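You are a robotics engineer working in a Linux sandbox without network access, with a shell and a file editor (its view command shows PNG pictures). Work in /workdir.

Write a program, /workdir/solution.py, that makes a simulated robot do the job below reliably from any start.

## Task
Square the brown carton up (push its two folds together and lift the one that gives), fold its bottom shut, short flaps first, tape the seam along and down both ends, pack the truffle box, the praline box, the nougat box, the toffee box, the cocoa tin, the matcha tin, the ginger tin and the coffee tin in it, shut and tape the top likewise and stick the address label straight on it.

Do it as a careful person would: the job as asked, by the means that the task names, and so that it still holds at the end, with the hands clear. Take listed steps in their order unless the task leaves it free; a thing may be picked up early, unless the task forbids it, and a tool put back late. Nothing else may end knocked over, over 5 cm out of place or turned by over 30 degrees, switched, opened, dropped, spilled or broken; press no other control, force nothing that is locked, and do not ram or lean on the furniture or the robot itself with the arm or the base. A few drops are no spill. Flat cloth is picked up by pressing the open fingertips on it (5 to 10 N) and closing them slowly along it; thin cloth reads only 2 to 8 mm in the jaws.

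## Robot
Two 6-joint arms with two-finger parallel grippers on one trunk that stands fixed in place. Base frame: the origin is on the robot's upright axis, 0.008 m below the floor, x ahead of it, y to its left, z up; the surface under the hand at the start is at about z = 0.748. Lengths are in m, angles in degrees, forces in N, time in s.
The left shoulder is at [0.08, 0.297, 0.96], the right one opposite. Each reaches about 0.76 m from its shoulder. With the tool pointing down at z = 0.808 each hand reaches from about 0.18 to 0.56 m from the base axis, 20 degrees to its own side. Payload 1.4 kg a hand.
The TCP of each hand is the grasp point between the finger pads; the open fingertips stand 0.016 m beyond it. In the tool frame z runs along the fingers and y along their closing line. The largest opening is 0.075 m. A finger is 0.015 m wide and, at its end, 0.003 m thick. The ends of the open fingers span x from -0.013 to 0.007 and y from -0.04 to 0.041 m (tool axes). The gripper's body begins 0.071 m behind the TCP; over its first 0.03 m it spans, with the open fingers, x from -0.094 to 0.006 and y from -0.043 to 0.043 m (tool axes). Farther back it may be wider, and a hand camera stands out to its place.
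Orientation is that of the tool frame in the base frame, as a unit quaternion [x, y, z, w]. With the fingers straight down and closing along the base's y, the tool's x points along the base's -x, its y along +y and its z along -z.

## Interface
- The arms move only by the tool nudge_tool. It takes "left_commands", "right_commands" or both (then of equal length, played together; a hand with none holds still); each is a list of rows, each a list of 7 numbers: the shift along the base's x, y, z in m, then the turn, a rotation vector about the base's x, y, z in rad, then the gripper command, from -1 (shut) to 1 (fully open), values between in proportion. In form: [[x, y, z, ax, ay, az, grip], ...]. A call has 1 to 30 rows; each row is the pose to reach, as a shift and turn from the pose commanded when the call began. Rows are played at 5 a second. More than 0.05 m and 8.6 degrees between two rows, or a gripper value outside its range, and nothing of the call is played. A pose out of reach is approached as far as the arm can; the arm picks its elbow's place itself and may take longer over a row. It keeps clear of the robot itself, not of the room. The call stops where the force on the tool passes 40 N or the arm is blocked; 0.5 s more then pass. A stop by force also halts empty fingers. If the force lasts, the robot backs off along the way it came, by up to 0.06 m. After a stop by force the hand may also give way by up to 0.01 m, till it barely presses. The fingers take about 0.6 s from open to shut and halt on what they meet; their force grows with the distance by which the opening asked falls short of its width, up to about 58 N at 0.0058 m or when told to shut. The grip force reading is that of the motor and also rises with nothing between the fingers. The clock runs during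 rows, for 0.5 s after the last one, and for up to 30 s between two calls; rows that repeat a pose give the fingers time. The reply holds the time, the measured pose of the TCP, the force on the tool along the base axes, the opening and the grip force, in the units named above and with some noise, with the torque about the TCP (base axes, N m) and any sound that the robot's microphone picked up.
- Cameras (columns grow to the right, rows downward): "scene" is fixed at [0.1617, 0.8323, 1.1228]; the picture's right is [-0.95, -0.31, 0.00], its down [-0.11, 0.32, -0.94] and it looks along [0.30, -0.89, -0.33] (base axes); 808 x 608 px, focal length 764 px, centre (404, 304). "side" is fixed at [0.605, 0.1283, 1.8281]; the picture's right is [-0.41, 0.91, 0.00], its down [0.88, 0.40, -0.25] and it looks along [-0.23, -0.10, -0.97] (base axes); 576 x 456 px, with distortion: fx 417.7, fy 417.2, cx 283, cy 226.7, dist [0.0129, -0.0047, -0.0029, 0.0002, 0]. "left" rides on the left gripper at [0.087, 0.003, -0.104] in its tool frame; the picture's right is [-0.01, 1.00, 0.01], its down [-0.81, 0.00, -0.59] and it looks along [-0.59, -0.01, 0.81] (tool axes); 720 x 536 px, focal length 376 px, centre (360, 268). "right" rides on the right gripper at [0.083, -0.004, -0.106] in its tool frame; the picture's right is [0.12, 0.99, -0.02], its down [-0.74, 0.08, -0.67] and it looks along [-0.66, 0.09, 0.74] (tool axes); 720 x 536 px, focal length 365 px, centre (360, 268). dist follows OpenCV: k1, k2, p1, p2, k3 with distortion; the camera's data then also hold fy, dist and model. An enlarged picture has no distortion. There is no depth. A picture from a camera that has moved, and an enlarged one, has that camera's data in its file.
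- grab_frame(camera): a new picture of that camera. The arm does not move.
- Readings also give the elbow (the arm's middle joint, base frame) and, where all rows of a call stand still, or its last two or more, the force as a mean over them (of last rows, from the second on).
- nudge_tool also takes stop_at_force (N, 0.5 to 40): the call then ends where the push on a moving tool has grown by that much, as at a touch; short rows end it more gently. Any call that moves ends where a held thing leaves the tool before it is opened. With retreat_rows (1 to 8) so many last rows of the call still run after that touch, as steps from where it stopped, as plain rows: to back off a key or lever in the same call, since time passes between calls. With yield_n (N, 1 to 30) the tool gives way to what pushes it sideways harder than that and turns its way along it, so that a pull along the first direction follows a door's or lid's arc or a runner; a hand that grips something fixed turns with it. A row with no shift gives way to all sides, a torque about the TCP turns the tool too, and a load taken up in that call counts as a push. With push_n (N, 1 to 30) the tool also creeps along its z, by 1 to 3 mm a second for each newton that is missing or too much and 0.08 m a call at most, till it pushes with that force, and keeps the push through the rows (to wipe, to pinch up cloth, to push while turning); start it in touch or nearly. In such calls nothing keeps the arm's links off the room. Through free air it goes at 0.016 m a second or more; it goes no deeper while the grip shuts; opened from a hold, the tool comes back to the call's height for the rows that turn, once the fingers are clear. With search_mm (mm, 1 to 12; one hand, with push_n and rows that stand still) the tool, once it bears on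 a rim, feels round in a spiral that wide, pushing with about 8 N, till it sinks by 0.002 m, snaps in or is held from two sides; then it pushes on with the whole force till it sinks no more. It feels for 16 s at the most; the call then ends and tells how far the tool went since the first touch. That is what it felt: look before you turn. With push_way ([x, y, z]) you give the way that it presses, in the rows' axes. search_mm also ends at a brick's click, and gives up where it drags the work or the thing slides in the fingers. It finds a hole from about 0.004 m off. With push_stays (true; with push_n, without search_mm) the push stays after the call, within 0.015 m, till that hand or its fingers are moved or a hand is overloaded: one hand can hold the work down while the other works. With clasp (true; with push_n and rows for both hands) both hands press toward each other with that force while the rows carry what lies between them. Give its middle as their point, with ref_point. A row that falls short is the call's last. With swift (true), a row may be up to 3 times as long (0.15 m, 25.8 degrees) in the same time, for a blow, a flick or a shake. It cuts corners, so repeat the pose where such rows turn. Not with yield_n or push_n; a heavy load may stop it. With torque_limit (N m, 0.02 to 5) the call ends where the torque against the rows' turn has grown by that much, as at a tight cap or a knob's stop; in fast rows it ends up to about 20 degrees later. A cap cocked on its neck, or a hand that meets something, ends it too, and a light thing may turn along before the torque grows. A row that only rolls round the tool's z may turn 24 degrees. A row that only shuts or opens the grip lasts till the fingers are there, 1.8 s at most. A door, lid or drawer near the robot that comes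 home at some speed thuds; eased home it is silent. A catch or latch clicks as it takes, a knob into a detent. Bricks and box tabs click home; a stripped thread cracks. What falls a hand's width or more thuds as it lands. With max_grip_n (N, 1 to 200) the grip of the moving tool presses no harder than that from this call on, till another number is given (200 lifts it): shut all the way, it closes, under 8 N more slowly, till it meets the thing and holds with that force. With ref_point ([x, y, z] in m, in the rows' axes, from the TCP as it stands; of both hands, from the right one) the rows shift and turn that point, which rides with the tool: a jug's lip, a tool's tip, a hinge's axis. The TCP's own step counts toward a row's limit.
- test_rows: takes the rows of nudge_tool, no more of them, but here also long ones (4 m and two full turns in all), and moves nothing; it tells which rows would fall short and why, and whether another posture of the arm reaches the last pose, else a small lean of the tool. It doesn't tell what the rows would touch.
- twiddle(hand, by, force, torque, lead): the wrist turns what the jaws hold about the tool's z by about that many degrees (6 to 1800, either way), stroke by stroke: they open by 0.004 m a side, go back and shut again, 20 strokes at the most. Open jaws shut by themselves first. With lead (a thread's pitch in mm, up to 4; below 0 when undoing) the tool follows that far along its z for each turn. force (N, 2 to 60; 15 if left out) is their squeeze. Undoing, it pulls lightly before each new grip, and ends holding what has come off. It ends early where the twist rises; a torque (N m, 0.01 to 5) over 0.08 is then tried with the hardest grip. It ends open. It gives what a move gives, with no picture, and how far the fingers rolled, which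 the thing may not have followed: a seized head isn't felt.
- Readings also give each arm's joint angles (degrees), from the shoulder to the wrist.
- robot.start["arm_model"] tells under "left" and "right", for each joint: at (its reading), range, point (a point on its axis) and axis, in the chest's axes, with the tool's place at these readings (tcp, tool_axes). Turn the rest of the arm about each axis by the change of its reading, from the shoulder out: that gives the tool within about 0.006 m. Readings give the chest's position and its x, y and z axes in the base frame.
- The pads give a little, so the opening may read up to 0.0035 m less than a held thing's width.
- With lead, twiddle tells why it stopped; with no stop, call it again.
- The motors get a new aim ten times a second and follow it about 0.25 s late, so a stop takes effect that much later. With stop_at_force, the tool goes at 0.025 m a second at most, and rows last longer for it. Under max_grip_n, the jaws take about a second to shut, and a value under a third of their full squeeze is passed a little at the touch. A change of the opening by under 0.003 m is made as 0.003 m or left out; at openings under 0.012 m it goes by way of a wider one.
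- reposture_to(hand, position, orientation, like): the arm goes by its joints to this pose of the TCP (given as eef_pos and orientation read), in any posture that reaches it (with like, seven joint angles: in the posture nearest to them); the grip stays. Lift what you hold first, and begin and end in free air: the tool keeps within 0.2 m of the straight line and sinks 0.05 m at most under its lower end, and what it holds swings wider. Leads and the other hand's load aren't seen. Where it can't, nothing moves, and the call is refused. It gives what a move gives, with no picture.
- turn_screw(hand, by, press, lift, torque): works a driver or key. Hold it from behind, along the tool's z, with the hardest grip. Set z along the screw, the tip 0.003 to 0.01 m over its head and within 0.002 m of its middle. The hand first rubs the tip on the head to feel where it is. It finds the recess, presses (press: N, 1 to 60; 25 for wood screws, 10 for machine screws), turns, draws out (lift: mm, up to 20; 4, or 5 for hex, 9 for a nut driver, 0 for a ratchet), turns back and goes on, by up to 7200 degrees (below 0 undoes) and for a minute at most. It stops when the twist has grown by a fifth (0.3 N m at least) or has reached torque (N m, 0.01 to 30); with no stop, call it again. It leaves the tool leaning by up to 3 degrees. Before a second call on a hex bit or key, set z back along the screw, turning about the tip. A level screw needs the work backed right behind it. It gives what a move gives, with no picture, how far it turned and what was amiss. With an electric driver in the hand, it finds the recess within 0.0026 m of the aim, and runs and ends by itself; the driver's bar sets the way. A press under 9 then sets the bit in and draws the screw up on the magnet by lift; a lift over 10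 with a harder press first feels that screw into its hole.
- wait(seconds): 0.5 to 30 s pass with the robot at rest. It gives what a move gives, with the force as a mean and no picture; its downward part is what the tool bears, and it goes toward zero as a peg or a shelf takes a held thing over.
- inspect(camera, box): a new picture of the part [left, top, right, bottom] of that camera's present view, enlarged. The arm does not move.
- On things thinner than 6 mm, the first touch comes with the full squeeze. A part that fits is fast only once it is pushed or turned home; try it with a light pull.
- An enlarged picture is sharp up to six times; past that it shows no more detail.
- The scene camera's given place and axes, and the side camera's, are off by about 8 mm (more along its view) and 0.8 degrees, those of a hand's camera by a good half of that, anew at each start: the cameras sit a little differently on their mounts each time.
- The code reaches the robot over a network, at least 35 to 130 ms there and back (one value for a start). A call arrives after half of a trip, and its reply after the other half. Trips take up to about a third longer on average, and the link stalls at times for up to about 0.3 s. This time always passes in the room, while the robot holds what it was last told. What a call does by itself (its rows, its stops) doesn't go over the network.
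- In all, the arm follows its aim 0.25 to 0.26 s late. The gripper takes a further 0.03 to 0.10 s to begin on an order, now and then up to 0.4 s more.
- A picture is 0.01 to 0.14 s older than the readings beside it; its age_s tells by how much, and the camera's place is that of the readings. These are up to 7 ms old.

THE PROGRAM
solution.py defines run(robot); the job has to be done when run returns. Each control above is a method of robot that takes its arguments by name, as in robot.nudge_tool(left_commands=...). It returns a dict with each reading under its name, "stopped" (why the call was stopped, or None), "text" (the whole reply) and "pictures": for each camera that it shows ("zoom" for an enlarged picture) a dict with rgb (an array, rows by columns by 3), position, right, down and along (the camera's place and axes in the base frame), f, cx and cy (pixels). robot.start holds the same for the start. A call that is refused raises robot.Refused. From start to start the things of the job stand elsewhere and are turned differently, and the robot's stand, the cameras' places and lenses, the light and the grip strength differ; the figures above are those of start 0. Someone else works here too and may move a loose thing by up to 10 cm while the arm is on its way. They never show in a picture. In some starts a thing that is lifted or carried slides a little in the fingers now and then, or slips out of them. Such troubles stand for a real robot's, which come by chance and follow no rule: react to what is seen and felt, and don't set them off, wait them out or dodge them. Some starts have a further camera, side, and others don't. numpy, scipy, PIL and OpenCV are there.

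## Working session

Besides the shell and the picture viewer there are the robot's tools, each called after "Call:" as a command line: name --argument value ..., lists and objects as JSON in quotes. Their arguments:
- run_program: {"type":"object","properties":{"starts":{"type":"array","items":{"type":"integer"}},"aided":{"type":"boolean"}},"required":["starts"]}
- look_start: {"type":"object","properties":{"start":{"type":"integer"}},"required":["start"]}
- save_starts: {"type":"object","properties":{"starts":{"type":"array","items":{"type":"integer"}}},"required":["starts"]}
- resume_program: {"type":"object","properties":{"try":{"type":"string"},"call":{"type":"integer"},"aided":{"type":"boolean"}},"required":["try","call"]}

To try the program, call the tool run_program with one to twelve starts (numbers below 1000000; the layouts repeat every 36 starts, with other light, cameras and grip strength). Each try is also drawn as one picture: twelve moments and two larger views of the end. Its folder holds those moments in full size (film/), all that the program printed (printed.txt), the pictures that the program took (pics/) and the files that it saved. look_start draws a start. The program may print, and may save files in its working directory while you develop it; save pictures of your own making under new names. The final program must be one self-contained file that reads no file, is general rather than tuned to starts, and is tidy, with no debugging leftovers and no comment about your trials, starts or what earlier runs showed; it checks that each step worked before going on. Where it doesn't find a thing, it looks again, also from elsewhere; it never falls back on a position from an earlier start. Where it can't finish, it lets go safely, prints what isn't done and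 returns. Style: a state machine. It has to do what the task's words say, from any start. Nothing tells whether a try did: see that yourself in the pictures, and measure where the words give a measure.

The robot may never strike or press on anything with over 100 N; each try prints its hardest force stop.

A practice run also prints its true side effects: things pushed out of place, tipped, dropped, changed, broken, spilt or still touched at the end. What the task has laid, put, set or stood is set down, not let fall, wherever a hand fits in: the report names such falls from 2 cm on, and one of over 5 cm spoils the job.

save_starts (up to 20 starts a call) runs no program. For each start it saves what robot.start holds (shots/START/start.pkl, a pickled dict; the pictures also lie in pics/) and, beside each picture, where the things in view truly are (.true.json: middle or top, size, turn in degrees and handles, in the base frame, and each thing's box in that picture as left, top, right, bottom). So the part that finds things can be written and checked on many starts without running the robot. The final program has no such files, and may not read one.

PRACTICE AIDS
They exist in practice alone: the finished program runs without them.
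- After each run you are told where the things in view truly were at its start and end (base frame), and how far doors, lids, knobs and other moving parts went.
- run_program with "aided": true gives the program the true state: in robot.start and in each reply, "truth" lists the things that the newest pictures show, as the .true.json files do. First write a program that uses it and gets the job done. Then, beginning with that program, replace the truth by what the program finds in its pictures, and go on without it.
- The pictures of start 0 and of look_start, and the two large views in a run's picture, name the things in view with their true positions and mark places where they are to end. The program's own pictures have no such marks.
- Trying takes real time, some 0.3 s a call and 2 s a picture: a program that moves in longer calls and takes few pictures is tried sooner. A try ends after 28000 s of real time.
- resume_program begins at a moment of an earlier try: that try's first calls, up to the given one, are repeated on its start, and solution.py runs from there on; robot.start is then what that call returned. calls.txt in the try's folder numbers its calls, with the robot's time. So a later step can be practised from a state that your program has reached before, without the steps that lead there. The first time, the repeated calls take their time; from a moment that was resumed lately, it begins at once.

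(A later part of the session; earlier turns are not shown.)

```bash
cd /workdir && ls && ls runs | grep ^129 && ls runs/129_start418 && cat runs/129_start418/printed.txt && wc -l src/* solution.py
```

```text
__pycache__
dev
pics
runs
shots
solution.py
src
start0
129_start404
129_start409
129_start410
129_start412
129_start413
129_start416
129_start417
129_start418
129_start424
129_start426
129_start428
129_start430
calls.txt
film
film.png
pics
printed.txt
solution.py
prepare: the tape gun slipped from the jaws
prepare: the tape gun was not where it had been
tape: the tape gun slipped from the jaws
tape: the hand cannot get at the tape gun
tape: the hand cannot get at the tape gun
tape: the hand cannot get at the tape gun
tape: the hand cannot get at the tape gun
tape: the hand cannot get at the tape gun
return_gun: the hand cannot get at the tape gun
return_gun: the hand cannot get at the tape gun
return_gun: the hand cannot get at the tape gun
return_gun: the hand cannot get at the tape gun
return_gun: the hand cannot get at the tape gun
return_gun: the hand cannot get at the tape gun
Not done: taping its bottom, packing the goods, folding its top, taping its top, sticking the label on, putting the tape gun back.
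   315 src/1_core.py
   289 src/2_rig.py
   310 src/3_see.py
   190 src/4_things.py
    89 src/5_carton.py
   374 src/6_plans.py
   267 src/7_cell.py
   377 src/8_moving.py
   513 src/90_work.py
   301 src/91_job.py
     6 src/mk.sh
  3025 solution.py
  6056 total
```

View /workdir/runs/129_start418/film.png

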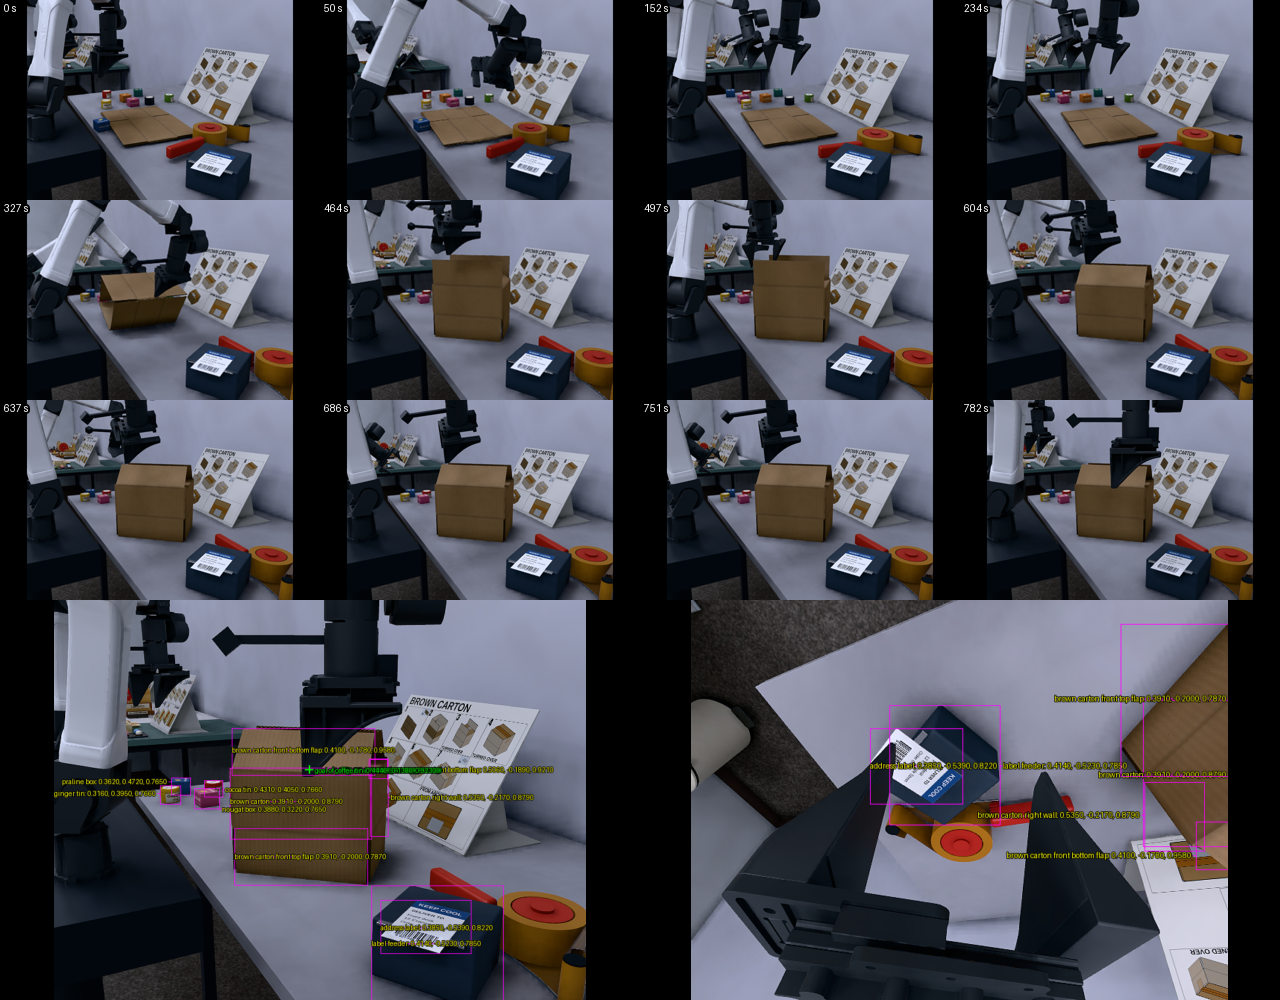

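```bash
cd /workdir && cat src/8_moving.py
```

```text
# ---------------------------------------------------------------- moving things about

def gap_to(points, radii, blocks):
    return min((block.distance(points) - radii).min() for block in blocks)


def zone_of(*parts, wider=0.):
    """Balls (x, y, z, radius) for the room that cartons and steps take."""
    return np.vstack([np.column_stack([part.swept[0][0], part.swept[1] - .02]) if isinstance(part, Step)
                      else np.pad(part.points(), ((0, 0), (0, 1)), constant_values=.008 + wider) for part in parts])


def between(a, b, share, lift=0.):
    """The carton part of the way from one rest to another, with its lowest edge so high over the table."""
    yaw, roll = a.pose.yaw + wrap(b.pose.yaw - a.pose.yaw) * share, 90 * (a.lying + (int(b.lying) - a.lying) * share)
    carton = a.changed(tip_at(a.middle + (b.middle - a.middle) * share, rot(Z, yaw) @ rot(X, roll), vec(0, 0, -WALL / 2)))
    return a.changed(carton.pose + Z * (a.foot[2] + lift - carton.foot[2]))


class Mover(Cell):
    """Takes, carries and puts down the goods, the gun and the carton."""

    def __init__(self, robot):
        super().__init__(robot)
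        self.gun_home, self.gun_turned, self.roller = None, False, None
        self.places, self.reserved, self.blocked = [], NOWHERE, Counter()

    def grid(self, xs, ys, step=.02):
        points = np.array([(x, y, self.table.z) for x in np.arange(*xs, step) for y in np.arange(*ys, step)])
        return points[self.table.inside(points) > 0]

    def surroundings(self):
        """What the carton and the hands have to keep clear of; the goods can be put aside."""
        return self.fixed() + (self.gun.blocks() if self.gun_turned and not self.right.held else [])

    def room_for(self, carton):
        points = carton.points()
        return min((self.table.inside(points).min() + .035) / .04, gap_to(points, 0, self.surroundings()[1:] + ROBOT) / .025, 1)

    def in_the_way(self, zone):
        return [thing for thing in self.loose() if gap_to(zone[:, :3], zone[:, 3], thing.blocks()) < .008]

    def by_distance(self, things):
        return sorted(things, key=lambda thing: norm(thing.pose.p - self.left.chain.base))

    def make_room(self, zone):
        """Put aside whatever stands in a zone. Tells whether there was any."""
        things = self.in_the_way(zone)
        for thing in self.by_distance(things):
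            if thing is self.gun:
                self.turn_gun(zone)
            else:
                self.shift_good(thing, zone)
        return bool(things)

    def grasp(self, thing, step, opening, force):
        arm = step.arm
        self.approach(step, opening=opening)
        slip = self.confirm(thing, arm)
        above, there = (aim.within(slip) for aim in step.aims)
        self.go({arm: [above, there]}, speed=.07, hold=1)
        self.settle(arm, tolerance=.002, tries=3)
        check(norm(arm.lag()) < .007, f'the hand does not get down to the {thing.name}')
        self.jaws(arm, 0, hold=5, max_grip_n=force)
        check(thing.WIDTHS[0] < arm.width < thing.WIDTHS[1], f'the {thing.name} is not in the jaws')
        arm.held, arm.grip = thing, thing.pose.inv() @ there.pose

    def lift(self, arm):
        self.back_off({arm: Z * .04 - arm.aim.pose.R[:, 2] * .015}, .06)
        check(arm.width > arm.held.WIDTHS[0], f'the {arm.held.name} slipped from the jaws')

    def lower_good(self, step):
        """Bring a good down to just over the table, and up again if it meets something before."""
        arm, (above, end) = step.arm, step.aims
        self.approach(step)
        self.go({arm: end + Z * .007}, speed=.08, hold=1)
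        if arm.lag()[2] < -.011:
            self.go({arm: above})
            self.unknown.append(Block(end.pose @ arm.grip.inv(), (.03, .03, .02)))
            raise Trouble(f'something lies where the {arm.held.name} is to go')
        self.settle(arm, tries=2)

    def lower_gun(self, step):
        """A gun that has sagged in the jaws touches early. They then ease, so that it swings back."""
        arm, (above, end) = step.arm, step.aims
        self.move(arm, above.pose, None, step.swept)
        for aim in (above, end + Z * .025, end + Z * .007):
            self.go({arm: aim}, speed=.08, hold=1)
            if arm.lag()[2] < -.006 and norm(arm.lag()) > .012:
                self.jaws(arm, 0, hold=5, max_grip_n=6)

    def release(self, arm, opening):
        thing, pose = arm.held, arm.pose @ arm.grip.inv()
        thing.pose, arm.held = flat((*pose.p[:2], self.table.z), pose.yaw), None
        self.go({arm: arm.aim.exerting(opening=opening)}, hold=3)

    def put_down(self, step, opening):
        arm = step.arm
        (self.lower_gun if arm.held is self.gun else self.lower_good)(step)
        self.go({arm: step.aims[-1].exerting(-Z * (arm.held.WEIGHT + .8))}, speed=.03, hold=1)
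        self.release(arm, opening)
        self.back_off({arm: Z * .07})

    # the goods

    def picking(self, arm, good, tilt, short=0., askew=False, least=0.):
        return picking_plan(good.square, tilt, short, askew).best(arm, good.pose, self.blocks(good), None, least)

    def take_good(self, good, step):
        askew = good.square and abs(wrap(bearing(step.aims[1].pose.R[:, 1]) - good.pose.yaw, 90)) > 5
        self.grasp(good, step, Arm.FULL if askew else .064, 10)

    def take_anyhow(self, arm, good):
        """Take a good by the best grip that this hand finds, so that it can be stood upright if that can be. Tells whether it did."""
        step = righting_plan().best(arm, good.pose, self.blocks(good), None, .2) if good.lying else Step()
        if step.merit > 0:
            self.take_good(good, step)
            arm.grip, good.lying = Good.ON_SIDE.inv() @ arm.grip, False
            return True
        grips = [(1 - abs(tilt) / 100 - short * 15, (tilt, short, not good.lying))
                 for tilt in (0, 15, 30, 40, 46, -16, -28) for short in {0, .006 * (tilt < 40)}]
        grip = pick_best(grips, lambda grip, least: self.picking(arm, good, *grip, max(least, .15)).merit)
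        if grip:
            self.take_good(good, self.picking(arm, good, *grip))
        return bool(grip)

    def drag_good(self, good):
        top = good.pose.p + Z * (2 * Good.ON_SIDE.p[2] if good.lying else Good.HEIGHT)
        step = finest(dragging_plan().best(arm, flat(top, bearing(top - arm.chain.base)), self.blocks(good)) for arm in self.arms)
        check(step.merit > 0, f'the hands cannot get at the {good.name}')
        self.approach(step, opening=0)
        arm, slip = step.arm, self.confirm(good, step.arm) @ top - top
        slip = max((slip, slip / 2, slip * 0), key=lambda slip: min(arm.reach(step.aims[1].pose + slip), 1))
        above, on, near = (aim + slip for aim in step.aims)
        self.go({arm: [above, on]}, speed=.04, hold=2)
        self.go({arm: [near, near.exerting() + Z * .03]}, speed=.03, hold=1)
        self.relocate(good, arm, good.pose + (near.pose.p - on.pose.p) * .7)

    def shift_good(self, good, zone=NOWHERE):
        """Put a good out of the way and handy for the left hand. One too far for it is passed on by the right hand, or drawn nearer."""
        arm = next((arm for arm in self.arms if not arm.held and self.take_anyhow(arm, good)), None)
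        if arm:
            self.lift(arm)
            self.set_good_aside(arm, zone if arm is self.left else NOWHERE)
        else:
            self.drag_good(good)

    def set_good_aside(self, arm, zone=NOWHERE):
        blocks, spots = self.blocks(), self.grid((.2, .66), (-.1, .75), .015)
        off = np.abs(np.linalg.norm((spots - self.left.chain.base)[:, :2], axis=1) - .35)
        free = np.min([block.distance(spots + Z * .02) for block in blocks[1:] + ROBOT], 0)
        worth = np.min([(free - .036) / .03, (self.table.inside(spots) - .035) / .02, (self.clearance(zone)(spots) - .044) / .02], 0)
        worth = np.clip(worth, 0, 1) * np.maximum(1 - (off / .14) ** 2, .25 - off)
        worth *= np.clip((self.clearance(self.reserved)(spots) - .03) / .025, .4, 1)
        plan = Plan([(arm.held.lying * abs(yaw - 180) / 30, [Aim(flat(Z * z, yaw) @ arm.grip) for z in (.05, 0)])
                     for yaw in range(0, 360, 15)], .064)
        spot = pick_best([(w, flat(spot, bearing(spot - arm.chain.base))) for w, spot in zip(worth, spots) if w > 0],
                         lambda spot, least: plan.best(arm, spot, blocks, None, least).merit)
        check(spot, f'there is no room to put the {arm.held.name} aside')
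        self.put_down(plan.best(arm, spot, blocks), min(arm.width + .018, Arm.FULL))

    def clearance(self, zone):
        """A function that tells how far points on the table are from the low part of a zone."""
        free, origin = np.ones(CELLS.shape[:2], np.uint8), CELLS[0, 0, :2]
        for x, y, _, radius in (zone[zone[:, 2] - zone[:, 3] < self.table.z + .08] - (*origin, 0, 0)) / CELL:
            cv2.circle(free, (round(y), round(x)), round(radius), 0, -1)
        far = cv2.distanceTransform(free, cv2.DIST_L2, 5) * CELL
        return lambda points: far[tuple(np.moveaxis(np.clip((points[..., :2] - origin) / CELL + .5, 0, vec(*far.shape) - 1).astype(int), -1, 0))]

    # the tape gun

    def gun_step(self, pose, reverse, cartons=()):
        return gun_plan(reverse).best(self.right, pose, self.blocks(self.gun) + [block for carton in cartons for block in carton.blocks()])

    def take_gun(self, reverse):
        step = self.gun_step(self.gun.pose, reverse)
        check(step.merit > 0, 'the hand cannot get at the tape gun')
        self.grasp(self.gun, step, .045, 200)
        self.gun_home, self.roller = self.gun_home or self.gun.pose, self.see_roller() if reverse else None
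        self.lift(self.right)

    def see_roller(self):
        """Where in the tool's frame the roller of the gripped gun is seen to be."""
        arm, view = self.right, self.look(self.right)
        hand = arm.pose
        fit = max((Fit(lambda x: self.gun.solids(hand @ twist(x) @ arm.grip.inv()), (0, 0, 0, 0, sag, 0), (.003, .001, .003, .01, .12, .01),
                       [view], (40, 28, 18, 12, 8, 5, 4, 3)) for sag in (0, -.1, .1)), key=lambda fit: fit.share)
        return twist(fit.x) @ arm.grip.inv() @ Gun.ROLLER

    def nudge_gun(self):
        """Push the gun ahead until the hand has room at its handle."""
        arm, gun = self.right, self.gun
        far = next((far for far in (.02, .03, .04, .05, .06, .08) if self.gun_step(gun.pose @ Pose(X * (far - .008)), False).merit > .3), None)
        step = nudging_plan(far).best(arm, gun.pose, self.blocks(gun)) if far else Step()
        check(step.merit > 0, 'the hand cannot get at the tape gun')
        self.approach(step, opening=0)
        slip = self.confirm(gun, arm)
        self.gun_home = self.gun_home or gun.pose
        _, behind, ahead = (aim.within(slip) for aim in step.aims)
        self.go({arm: [behind, ahead.exerting(gun.pose.R[:, 0] * 2)]}, speed=.04, hold=1)
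        self.settle(arm, tolerance=.004, tries=1)
        self.back_off({arm: Z * .06 - gun.pose.R[:, 0] * .02})
        self.relocate(gun, arm, gun.pose @ Pose(X * far))

    def gun_spot(self, zone, grips):
        """A free place for the gun in which the hand reaches it with these grips."""
        blocks, gun, choices = self.blocks(self.gun)[1:] + ROBOT, self.gun, []
        handles, needed, wanted = self.grid((.16, .6), (-.8, .1), .015), self.clearance(zone), self.clearance(self.reserved)
        for yaw in range(-180, 180, 8):
            R = rot(Z, yaw)
            places = handles - R @ vec(-.03, 0, 0)
            reach = np.min([self.right.chain.solve_all(places + R @ grip.p + Z * z, np.tile(R @ grip.R, (len(places), 1, 1)))[1]
                            for grip in map(gun_grip, grips) for z in (0, .06)], 0)
            places, reach = places[reach > 4], reach[reach > 4]
            centres = places[:, None] + gun.BALLS[:, :3] @ R.T
            free = np.min([(block.distance(centres) - gun.BALLS[:, 3]).min(1) for block in blocks], 0)
            worth = np.min([np.minimum(reach / 16, 1), (free - .004) / .02, (self.table.inside(centres[:, :15]).min(1) - .01) / .03,
                            ((needed(centres) - gun.BALLS[:, 3]).min(1) - .012) / .025], 0)
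            worth *= np.clip((wanted(centres) - gun.BALLS[:, 3]).min(1) / .025, .3, 1)
            worth *= 1 - np.linalg.norm(places - gun.pose.p, axis=1) * .4 - (places[:, 1] + .8) * .4
            choices += [(w, Pose(place, R)) for w, place in zip(worth, places) if w > 0]
        return pick_best(choices, lambda pose, _: min(self.gun_step(pose, reverse, self.places).merit for reverse in grips))

    def turn_gun(self, zone=NOWHERE):
        """Lay the gun where it can be taken either way round, or at least out of the way."""
        turned = self.gun_spot(zone, (False, True))
        spot = turned or self.gun_spot(zone, (False,))
        check(spot, 'there is no room to lay the tape gun')
        ahead, reverse = (self.gun_step(self.gun.pose, reverse).merit > .1 for reverse in (False, True))
        reverse = bool(reverse and turned and not ahead)
        if not ahead and not reverse:
            self.nudge_gun()
        self.take_gun(reverse)
        self.lay_gun(spot)
        self.gun_turned = bool(turned)

    def home_for_gun(self, carton):
        """The gun's own place, or one close by that the hand has more room at, and its merit with the carton here."""
        blocks, column = self.fixed() + carton.blocks(), [Block(flat(carton.foot, carton.pose.yaw), (LONG / 2, SHORT / 2, 1))]

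        def merit(pose, least=0.):
            balls = self.gun.balls(pose)
            room = min(gap_to(balls[:, :3], balls[:, 3], column) / .04, gap_to(balls[:, :3], balls[:, 3], blocks[1:]) / .01)
            return min(room, gun_plan(False).best(self.right, pose, blocks, None, least).merit) if room > least else 0

        pose = pick_best([(1 - norm((x, y)) * 20 - abs(turn) / 50, self.gun_home @ flat((x, y, 0), turn)) for x, y, turn in product(
            (-.01, 0, .01, .02, .03), (-.01, 0, .01), (-16, -8, 0, 8, 16))], merit, .6)
        return pose, merit(pose) if pose else 0

    def lay_gun(self, pose):
        arm = self.right
        self.put_down(Step(1, arm, [Aim(pose @ arm.grip + Z * z) for z in (.045, 0)], arm.hand()), .045)

    # the carton

    def carrying(self, carton, goal, least=0.):
        """The best pinch of a flap by which the carton gets to a goal, and the carton on that way."""
        leads = (20, 20, 20, 20, 16, 10, 0) if carton.lying else (0,) * 5
        shares = np.linspace(0, 1, len(leads))
        stages = [between(carton, goal, share, .008 * carton.lying * (0 < share < 1)) for share in shares]
        blocks, frames = self.surroundings(), [stage.pose for stage in stages[:1] + stages]
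        room = min(min(gap_to(stage.points(), 0, blocks[1:] + ROBOT) for stage in stages[1:]) / .015, 1)
        if room <= least:
            return Step(), stages
        step = finest(pinch_plan(side, round(carton.corner), leads).best(arm, frames, blocks, None, least)
                      for arm in self.arms for side in (('back',) if carton.lying else SIDES + ENDS * carton.closed)
                      if abs(carton.folds[side]) < 25)
        step.merit = min(step.merit, room)
        return step, stages

    def goal_toward(self, carton, target):
        """Where to stand the carton next: at the target if one carry gets it there, else as near as can be."""
        choices = [(1 - abs(wrap(yaw - carton.pose.yaw)) / 900, (target.foot, yaw)) for yaw in (target.pose.yaw, target.pose.yaw + 180)]
        choices += [(.45 - norm(foot - target.foot) - abs(wrap(yaw - target.pose.yaw, 180)) / 500, (foot, yaw))
                    for foot in self.grid((.28, .58), (-.2, .2), .04) for yaw in carton.pose.yaw + np.arange(-60, 61, 20)]

        def merit(choice, least):
            goal = carton.placed(*choice)
            room = self.room_for(goal)
            return room if room <= least else min(room, self.carrying(carton, goal, least)[0].merit)

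        choice = pick_best(choices, merit, .7)
        return choice and carton.placed(*choice)

    def fit_for_standing(self, carton, target, least=0.):
        """How well a lying carton can be stood up, at best right at the target."""
        goals = ((1, target.foot, target.pose.yaw), (.7, carton.foot + carton.pose.R[:, 2] * .03, carton.pose.yaw))
        return max(worth * self.carrying(carton, carton.placed(foot, yaw), least)[0].merit for worth, foot, yaw in goals)

    def sliding(self, start, goal, least=0.):
        frames = [flat(carton.foot, carton.pose.yaw) for carton in (between(start, goal, share) for share in (0, 0, 0, 0, .25, .5, .75, 1))]
        blocks = self.table.blocks(.011) + self.surroundings()[1:]
        shape = round(start.corner), start.lying, start.closed, *(round(fold / 45) * 45 for fold in start.folds.values())
        if start.collapsed:
            pairs = [[pressing_plan(arm.side, middle) for arm in self.arms] for middle in (0, -.09, .09)]
        else:
            pairs = [[sliding_plan(arm.side, arm.side * across, *shape) for arm in self.arms] for across in ((0,) if start.lying else (1, -1))]
        return max(([plan.best(arm, frames, blocks, None, least) for plan, arm in zip(pair, self.arms)] for pair in pairs),
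                   key=lambda steps: min(step.merit for step in steps))

    def sliding_goal(self, start, fitness, scope=1, wish=None):
        """A fit place to which both hands can slide the carton, as near as can be to its start or to a wish."""
        wish = wish or start

        def merit(choice, least):
            goal = start.placed(*choice, start.lying)
            value = self.room_for(goal)
            if value > least:
                value = min(value, fitness(goal, least))
            return min(value, *(step.merit * 1.5 for step in self.sliding(start, goal, least / 1.5))) if value > least else value

        choice = pick_best([(1 - (norm(foot - wish.foot) * 2 + abs(turn) / 150) / scope, (foot, wish.pose.yaw + turn))
                            for foot in self.grid((.34, .56), (-.16, .2), .03 * scope) for turn in range(-30 * scope, 16, 15)], merit, .6)
        check(choice, 'there is no room to slide the carton to')
        return start.placed(*choice, start.lying)

    def next_rest(self, carton, target, care=1.):
        """Where the carton goes next on its way to a target, and the steps and stages of that move."""
        if carton.lying and self.fit_for_standing(carton, target) < .4 * care:
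            goal = self.sliding_goal(carton, lambda goal, least: self.fit_for_standing(goal, target, least / .75) * .75)
            return goal, self.sliding(carton, goal), [between(carton, goal, share) for share in (.3, .6, 1)]
        goal = self.goal_toward(carton, target)
        check(goal, 'the hands cannot carry the carton from where it is')
        step, stages = self.carrying(carton, goal)
        return goal, [step], stages[1:]

    def slide(self, goal):
        """Take the carton between both hands and slide it over the table."""
        steps = self.sliding(self.carton, goal)
        check(min(step.merit for step in steps) > 0, 'the hands cannot slide the carton')
        self.make_room(zone_of(*steps, goal, between(self.carton, goal, .5)))
        self.approach(*steps, opening=0 if goal.lying else .04)
        self.confirm_carton()
        self.carton, self.likely = goal, [self.carton]
        self.go({step.arm: step.aims[1:4] for step in steps}, speed=.04, hold=1)
        self.go({step.arm: step.aims[4:] for step in steps}, speed=.05, spin=15, hold=1)
        if goal.collapsed:
            return self.back_off(dict.fromkeys(self.arms, Z * .035))
        inward = {arm: unit(arm.aim.force * (1, 1, 0)) for arm in self.arms}
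        for _ in range(0 if goal.lying else 2):
            give = np.mean([arm.lag() @ inward[arm] for arm in self.arms])
            for arm in self.arms:
                arm.urge((arm.lag() - inward[arm] * give) * (.8, .8, 0))
            self.play({arm: [arm.aim] * 2 for arm in self.arms})
        self.back_off({arm: Z * .01 - inward[arm] * (.025 if goal.lying else .035) for arm in self.arms})

    def pinch(self, *steps):
        self.approach(*steps, opening=.045)
        self.confirm_carton()
        self.go({step.arm: step.aims[1] for step in steps}, speed=.06, hold=1)
        self.settle(*(step.arm for step in steps), tolerance=.003)
        for arm in (step.arm for step in steps):
            if self.carton.lying:
                self.nip(arm, arm.aim + Z * .045 * norm(arm.aim.pose.R[:2, 1]))
            else:
                self.jaws(arm, 0, hold=4, max_grip_n=200)
            check(arm.width < .008, 'the flap is not in the jaws')

    def unpinch(self, *arms):
        self.go({arm: arm.aim.exerting(opening=.035) for arm in arms}, hold=3)
        self.back_off({arm: Z * .03 - arm.aim.pose.R[:, 2] * .03 for arm in arms}, .06)

    def carry_toward(self, target, care):
        """Take the carton by a flap and stand it at the target, or else bring it nearer to that."""
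        goal, steps, stages = self.next_rest(self.carton, target, care)
        if goal.lying:
            return self.slide(goal)
        step, = steps
        self.make_room(zone_of(step, *stages))
        self.pinch(step)
        self.carton, self.likely = goal.facing(target.pose.yaw), [self.carton]
        stopped = self.go({step.arm: step.aims[2:]}, speed=.07, spin=20, hold=2)
        self.settle(step.arm, tolerance=.004, tries=1)
        self.unpinch(step.arm)
        check(not stopped, f'the carton was not carried all the way: {stopped}')
```

```bash
cd /workdir && cat src/91_job.py
```

```text
# ---------------------------------------------------------------- the job

class Job(Worker):
    """The state machine. Each state does one step, or finds it done, and names the next state."""
    STEPS = ('squaring the carton', 'folding its bottom', 'taping its bottom', 'packing the goods', 'folding its top',
             'taping its top', 'sticking the label on')
    WAY_OUT = {'give_up': 'clear_hands', 'return_gun': 'clear_hands', 'clear_hands': None}

    def __init__(self, robot):
        super().__init__(robot)
        self.state, self.done, self.visits, self.failures = 'survey', 0, Counter(), Counter()
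        self.resume, self.given_up, self.creased, self.jams, self.fetched = None, False, {}, 0, []

    @property
    def stage(self):
        """What visits and failures are counted by."""
        return self.state, self.done, sum(good.packed for good in self.goods)

    def care(self, usual):
        """1 for the usual number of visits to a state, and less as it has to make do."""
        return np.interp(self.visits[self.stage], (usual, usual + 6), (1, .1))

    def observe(self):
        carton, self.likely = self.see_carton(*self.likely), []
        return carton

    @property
    def place(self):
        """Where the carton is to stand for the step at hand."""
        return self.places[np.clip(self.done - 2, 0, 2)]

    def set_right(self, fitness, care):
        """Bring the carton back to its place if it has strayed too far: by a long flap while one stands. Tells whether it had."""
        carton, place = self.carton, self.place
        if fitness(carton) > .35 * care * fitness(place):
            return False
        if min(carton.folds[side] for side in SIDES) < 20:
            self.carry_toward(place, care)
        else:
            self.slide(carton.placed(place.foot, place.pose.yaw))
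        self.observe()
        return True

    def survey(self):
        views = self.calibrate()
        self.find(self.card, [view for view in views if not view.glares], self.table.inside(CELLS) > .3)
        for view in views:
            view.hide_behind(self.screens())
        for thing in [thing for thing in (self.feeder, self.gun, *self.goods) if not self.find(thing, views)]:
            arm = self.left if isinstance(thing, Good) else self.right
            self.search(thing, arm, self.carton.foot + self.table.pose.R @ (.05, arm.side * .33, 0))
        return 'prepare'

    def prepare(self):
        """While the carton lies flat, put the gun and the goods out of the way of the work."""
        self.places = [self.work_place(Carton(closed=closed), packing) for closed, packing in ((False, False), (True, True), (True, False))]
        zone = self.course()
        self.reserved = np.vstack([zone, zone_of(*self.places, wider=.06)])
        if self.make_room(zone):
            return 'prepare'
        if not self.gun_turned:
            self.turn_gun(zone)
        return 'square'

    def square(self):
        carton = self.observe()
        if not carton.lying or carton.corner > 45:
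            return 'stand'
        place = self.squaring_place(self.care(2))
        if place is carton:
            self.open_up(1.25 + .15 * min(self.failures[self.stage], 2))
        else:
            self.slide(place)
        return 'square'

    def stand(self):
        """Bring the carton upright and square to where it can be shut."""
        carton, care = self.carton, self.care(4)
        if carton.lying and carton.corner < 45:
            return 'square'
        square = not carton.lying and abs(carton.corner - 90) < 10 - 4 * care
        if square and self.fit_for_shutting(carton) > .5 * care * self.fit_for_shutting(self.place):
            self.done, self.creased, self.jams = max(self.done, 1), {}, 0
            return 'fold'
        if carton.lying or carton.closed or not self.true_up(self.place):
            self.carry_toward(self.place, care)
        self.observe()
        return 'stand'

    def proud_flap(self):
        """The short flap that may be in the long ones' way: one that could not be squeezed home, after jams each in turn."""
        ends = sorted(ENDS, key=lambda side: -self.creased.get(side, 0))
        doubtful = self.jams or self.creased.get(ends[0], 0) > PROUD
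        return ends[self.jams // 2 % 2] if doubtful and self.failures[self.stage] < 3 else None

    def fold(self):
        carton = self.carton
        if carton.lying:
            return 'stand'
        if self.set_right(self.fit_for_shutting, self.care(9)):
            return 'fold'
        standing = [side for side, fold in carton.folds.items() if fold < (45 if side in ENDS else 36)]
        fresh = [side for side in ENDS if side not in self.creased and max(carton.folds[long] for long in SIDES) < 10]
        if standing and standing[0] in ENDS:
            self.bend(standing[0])
        elif fresh:
            self.creased[fresh[0]] = self.crease(fresh[0], .012 if carton.closed or self.jams else .017)
        elif not standing:
            self.done = 5 if carton.closed else 2
            return 'tape'
        else:
            return self.fold_long(*standing)
        self.observe()
        return 'fold'

    def fold_long(self, side, second=None):
        """If a long flap of the empty carton jams, the short ones are first squeezed once more."""
        self.bend(side, second and self.proud_flap())
        if self.observe().folds[side] < 36:
            self.creased, self.jams = self.creased if self.carton.closed or self.jams else {}, self.jams + 1
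        return 'fold'

    def tape(self):
        if self.set_right(self.fit_for_taping, self.care(1)):
            return 'tape'
        self.make_room(zone_of(taping_plan().best(self.right, self.carton.pose, self.fixed())))
        if self.gun_step(self.gun.pose, True).merit <= 0:
            self.turn_gun()
        self.take_gun(True)
        self.roll_tape(.01 + .002 * self.failures[self.stage])
        self.lay_gun(self.gun.pose)
        return 'check_tape'

    def check_tape(self):
        carton = self.observe()
        if min(carton.folds[side] for side in SIDES) < 78:
            return 'fold'
        if self.bare_spots():
            print('The tape is missing in places.')
            if self.visits[self.stage] < 3 + self.failures[('tape', *self.stage[1:])]:
                return 'tape'
        self.done = 6 if carton.closed else 3
        return 'label' if carton.closed else 'gather'

    def gather(self):
        """Fetch the far goods while the carton is not in the arm's way."""
        far = [good for good in self.by_distance(self.goods)
               if norm((good.pose.p - self.left.chain.base)[:2]) > (.61 if good in self.fetched else .52)]
        if not far or self.visits[self.stage] > 18 or self.failures[self.stage] > 3:
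            self.review_goods()
            return 'turn_over'
        self.shift_good(far[0], zone_of(self.place, wider=.02))
        self.fetched.append(far[0])
        return 'gather'

    def turn_over(self):
        if self.observe().closed:
            return 'set_up'
        self.tip_over(self.place)
        return 'turn_over'

    def set_up(self):
        """Bring the carton, open end up, to where it can be packed."""
        care = self.care(3)
        if not self.carton.lying and self.fit_for_packing(self.carton) > .65 * care * self.fit_for_packing(self.place):
            return 'pack'
        self.carry_toward(self.place, care)
        self.observe()
        return 'set_up'

    def pack(self):
        waiting = [good for good in self.goods if not good.packed]
        if not waiting:
            self.observe()
            self.done = 4
            return 'stand'
        place = PLACES[-len(waiting)]
        goods = self.by_distance(good for good in waiting if isinstance(good, place[0]))
        merits = {tilt: self.packing(self.carton, place, tilt).merit for tilt in tilts(place)}
        if max(merits.values()) <= 0:
            return 'set_up'
        for beside in PLACES[:-len(waiting)] if self.blocked[place] else ():
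            if beside[:2] == (Box, place[1]):
                aims = self.enter(beside, max(merits, key=merits.get), 0)
                self.thread(aims[:4])
                self.shove(aims)
        choices = [(merit, (good, tilt)) for tilt, merit in merits.items() if merit > .6 * max(merits.values())
                   for good in goods if not good.lying]
        choice = pick_best(choices, lambda choice, least: self.picking(self.left, *choice, OFF_MIDDLE, least=max(least, .3)).merit)
        if choice:
            self.stow(choice[0], place, choice[1])
        else:
            self.shift_good(goods[0])
        return 'pack'

    def label(self):
        merit, *how = self.labelling(self.observe())
        if merit < (.72 if self.visits[self.stage] < 3 else .1) and not self.right.held:
            goal = self.sliding_goal(self.carton, lambda goal, least: self.labelling(goal, least / .6)[0] * .6, 2)
            if self.labelling(goal)[0] > merit * 1.2:
                self.slide(goal)
                return 'label'
        check(how, 'the hands cannot bring the label to the carton')
        self.stick_label(*how)
        carton, label = self.observe(), Label('label')
        check(label.refine(self.views, carton.pose @ how[3]), 'the label is not on the carton')
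        if abs(wrap(label.pose.yaw - carton.pose.yaw, 180)) > 8:
            print('The label is stuck on askew.')
        self.done = 7
        return 'return_gun'

    @property
    def gun_is_back(self):
        home = self.gun_home
        return not home or not self.right.held and norm(self.gun.pose.p - home.p) < .04 and angle(self.gun.pose.R, home.R) < 23

    def return_gun(self):
        if self.gun_is_back:
            return 'clear_hands'
        pose, merit = self.home_for_gun(self.carton)
        if not self.right.held and self.gun_step(self.gun.pose, False).merit <= 0:
            self.turn_gun()
        elif merit > .3:
            if not self.right.held:
                self.take_gun(False)
            self.lay_gun(pose)
            self.confirm(self.gun, self.right)
        else:
            self.slide(self.sliding_goal(self.observe(), lambda goal, _: self.home_for_gun(goal)[1] * 1.5))
            self.observe()
        return 'return_gun'

    def clear_hands(self):
        self.travel({arm: raised(arm, arm.side * 30) for arm in self.arms if not arm.held}, self.blocks(), Arm.FULL)
        return None

    def draw_back(self):
        """After a trouble: take all force off, let go of what is not carried, and raise the hands."""
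        for arm in self.arms:
            arm.relax()
            arm.aim, arm.busy = Aim(arm.pose), False
        self.go({arm: arm.aim.exerting(opening=None if arm.held else min(arm.width + .02, Arm.FULL)) for arm in self.arms}, hold=5)
        for arm in self.arms:
            if arm.held and arm.width < arm.held.WIDTHS[0]:
                arm.held.upset = True
                self.release(arm, arm.width + .02)
            start, other = arm.aim.pose, self.other(arm).balls()
            least = min(gap_between(arm.balls(), other)[0] - .005, -.005)
            way = list(takewhile(lambda pose: arm.reach(pose) > 0 and gap_between(arm.balls(arm.solve(pose)[0]), other)[0] > least, (
                start.back(.02 * (not arm.held)) + Z * z for z in np.linspace(0, max(TABLE_ABOUT + .22 - start.p[2], .05), 9))))
            if way:
                self.go({arm: way}, speed=.07)
        return 'take_stock' if self.table and not self.given_up else self.resume

    def unload(self):
        for arm in self.arms:
            if isinstance(arm.held, Good):
                self.set_good_aside(arm)

    def take_stock(self):
        self.unload()
        self.observe()
        if self.right.held is self.gun:
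            self.lay_gun(self.gun.pose)
        self.review_goods()
        return self.resume

    def give_up(self):
        """Put down whatever the hands hold."""
        self.unload()
        if self.right.held is self.gun:
            self.lay_gun(self.gun.pose)
        return 'return_gun' if self.table else None

    def step(self):
        """Do one state. One that fails is taken up again; one that keeps failing leads to the way out."""
        state, stage = self.state, self.stage
        self.visits[stage] += 1
        try:
            check(self.visits[stage] < 30, 'there is no headway')
            self.state = getattr(self, state)()
        except (Trouble, ValueError, ArithmeticError, cv2.error) as trouble:
            print(f'{state}: {trouble}')
            self.failures[stage] += 1
            if state not in ('draw_back', 'take_stock'):
                self.resume = 'check_tape' if state == 'tape' else state
            if self.failures[stage] > 5:
                self.resume, self.given_up = self.resume and self.WAY_OUT.get(self.resume, 'give_up'), True
            self.state = self.resume if state == 'draw_back' else 'draw_back'

    def run(self):
        while self.state:
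            self.step()
        left = self.STEPS[self.done:] + ('putting the tape gun back',) * (not self.gun_is_back)
        print('Not done: ' + ', '.join(left) + '.' if left else 'The carton is packed, taped and labelled.')


def run(robot):
    Job(robot).run()
```

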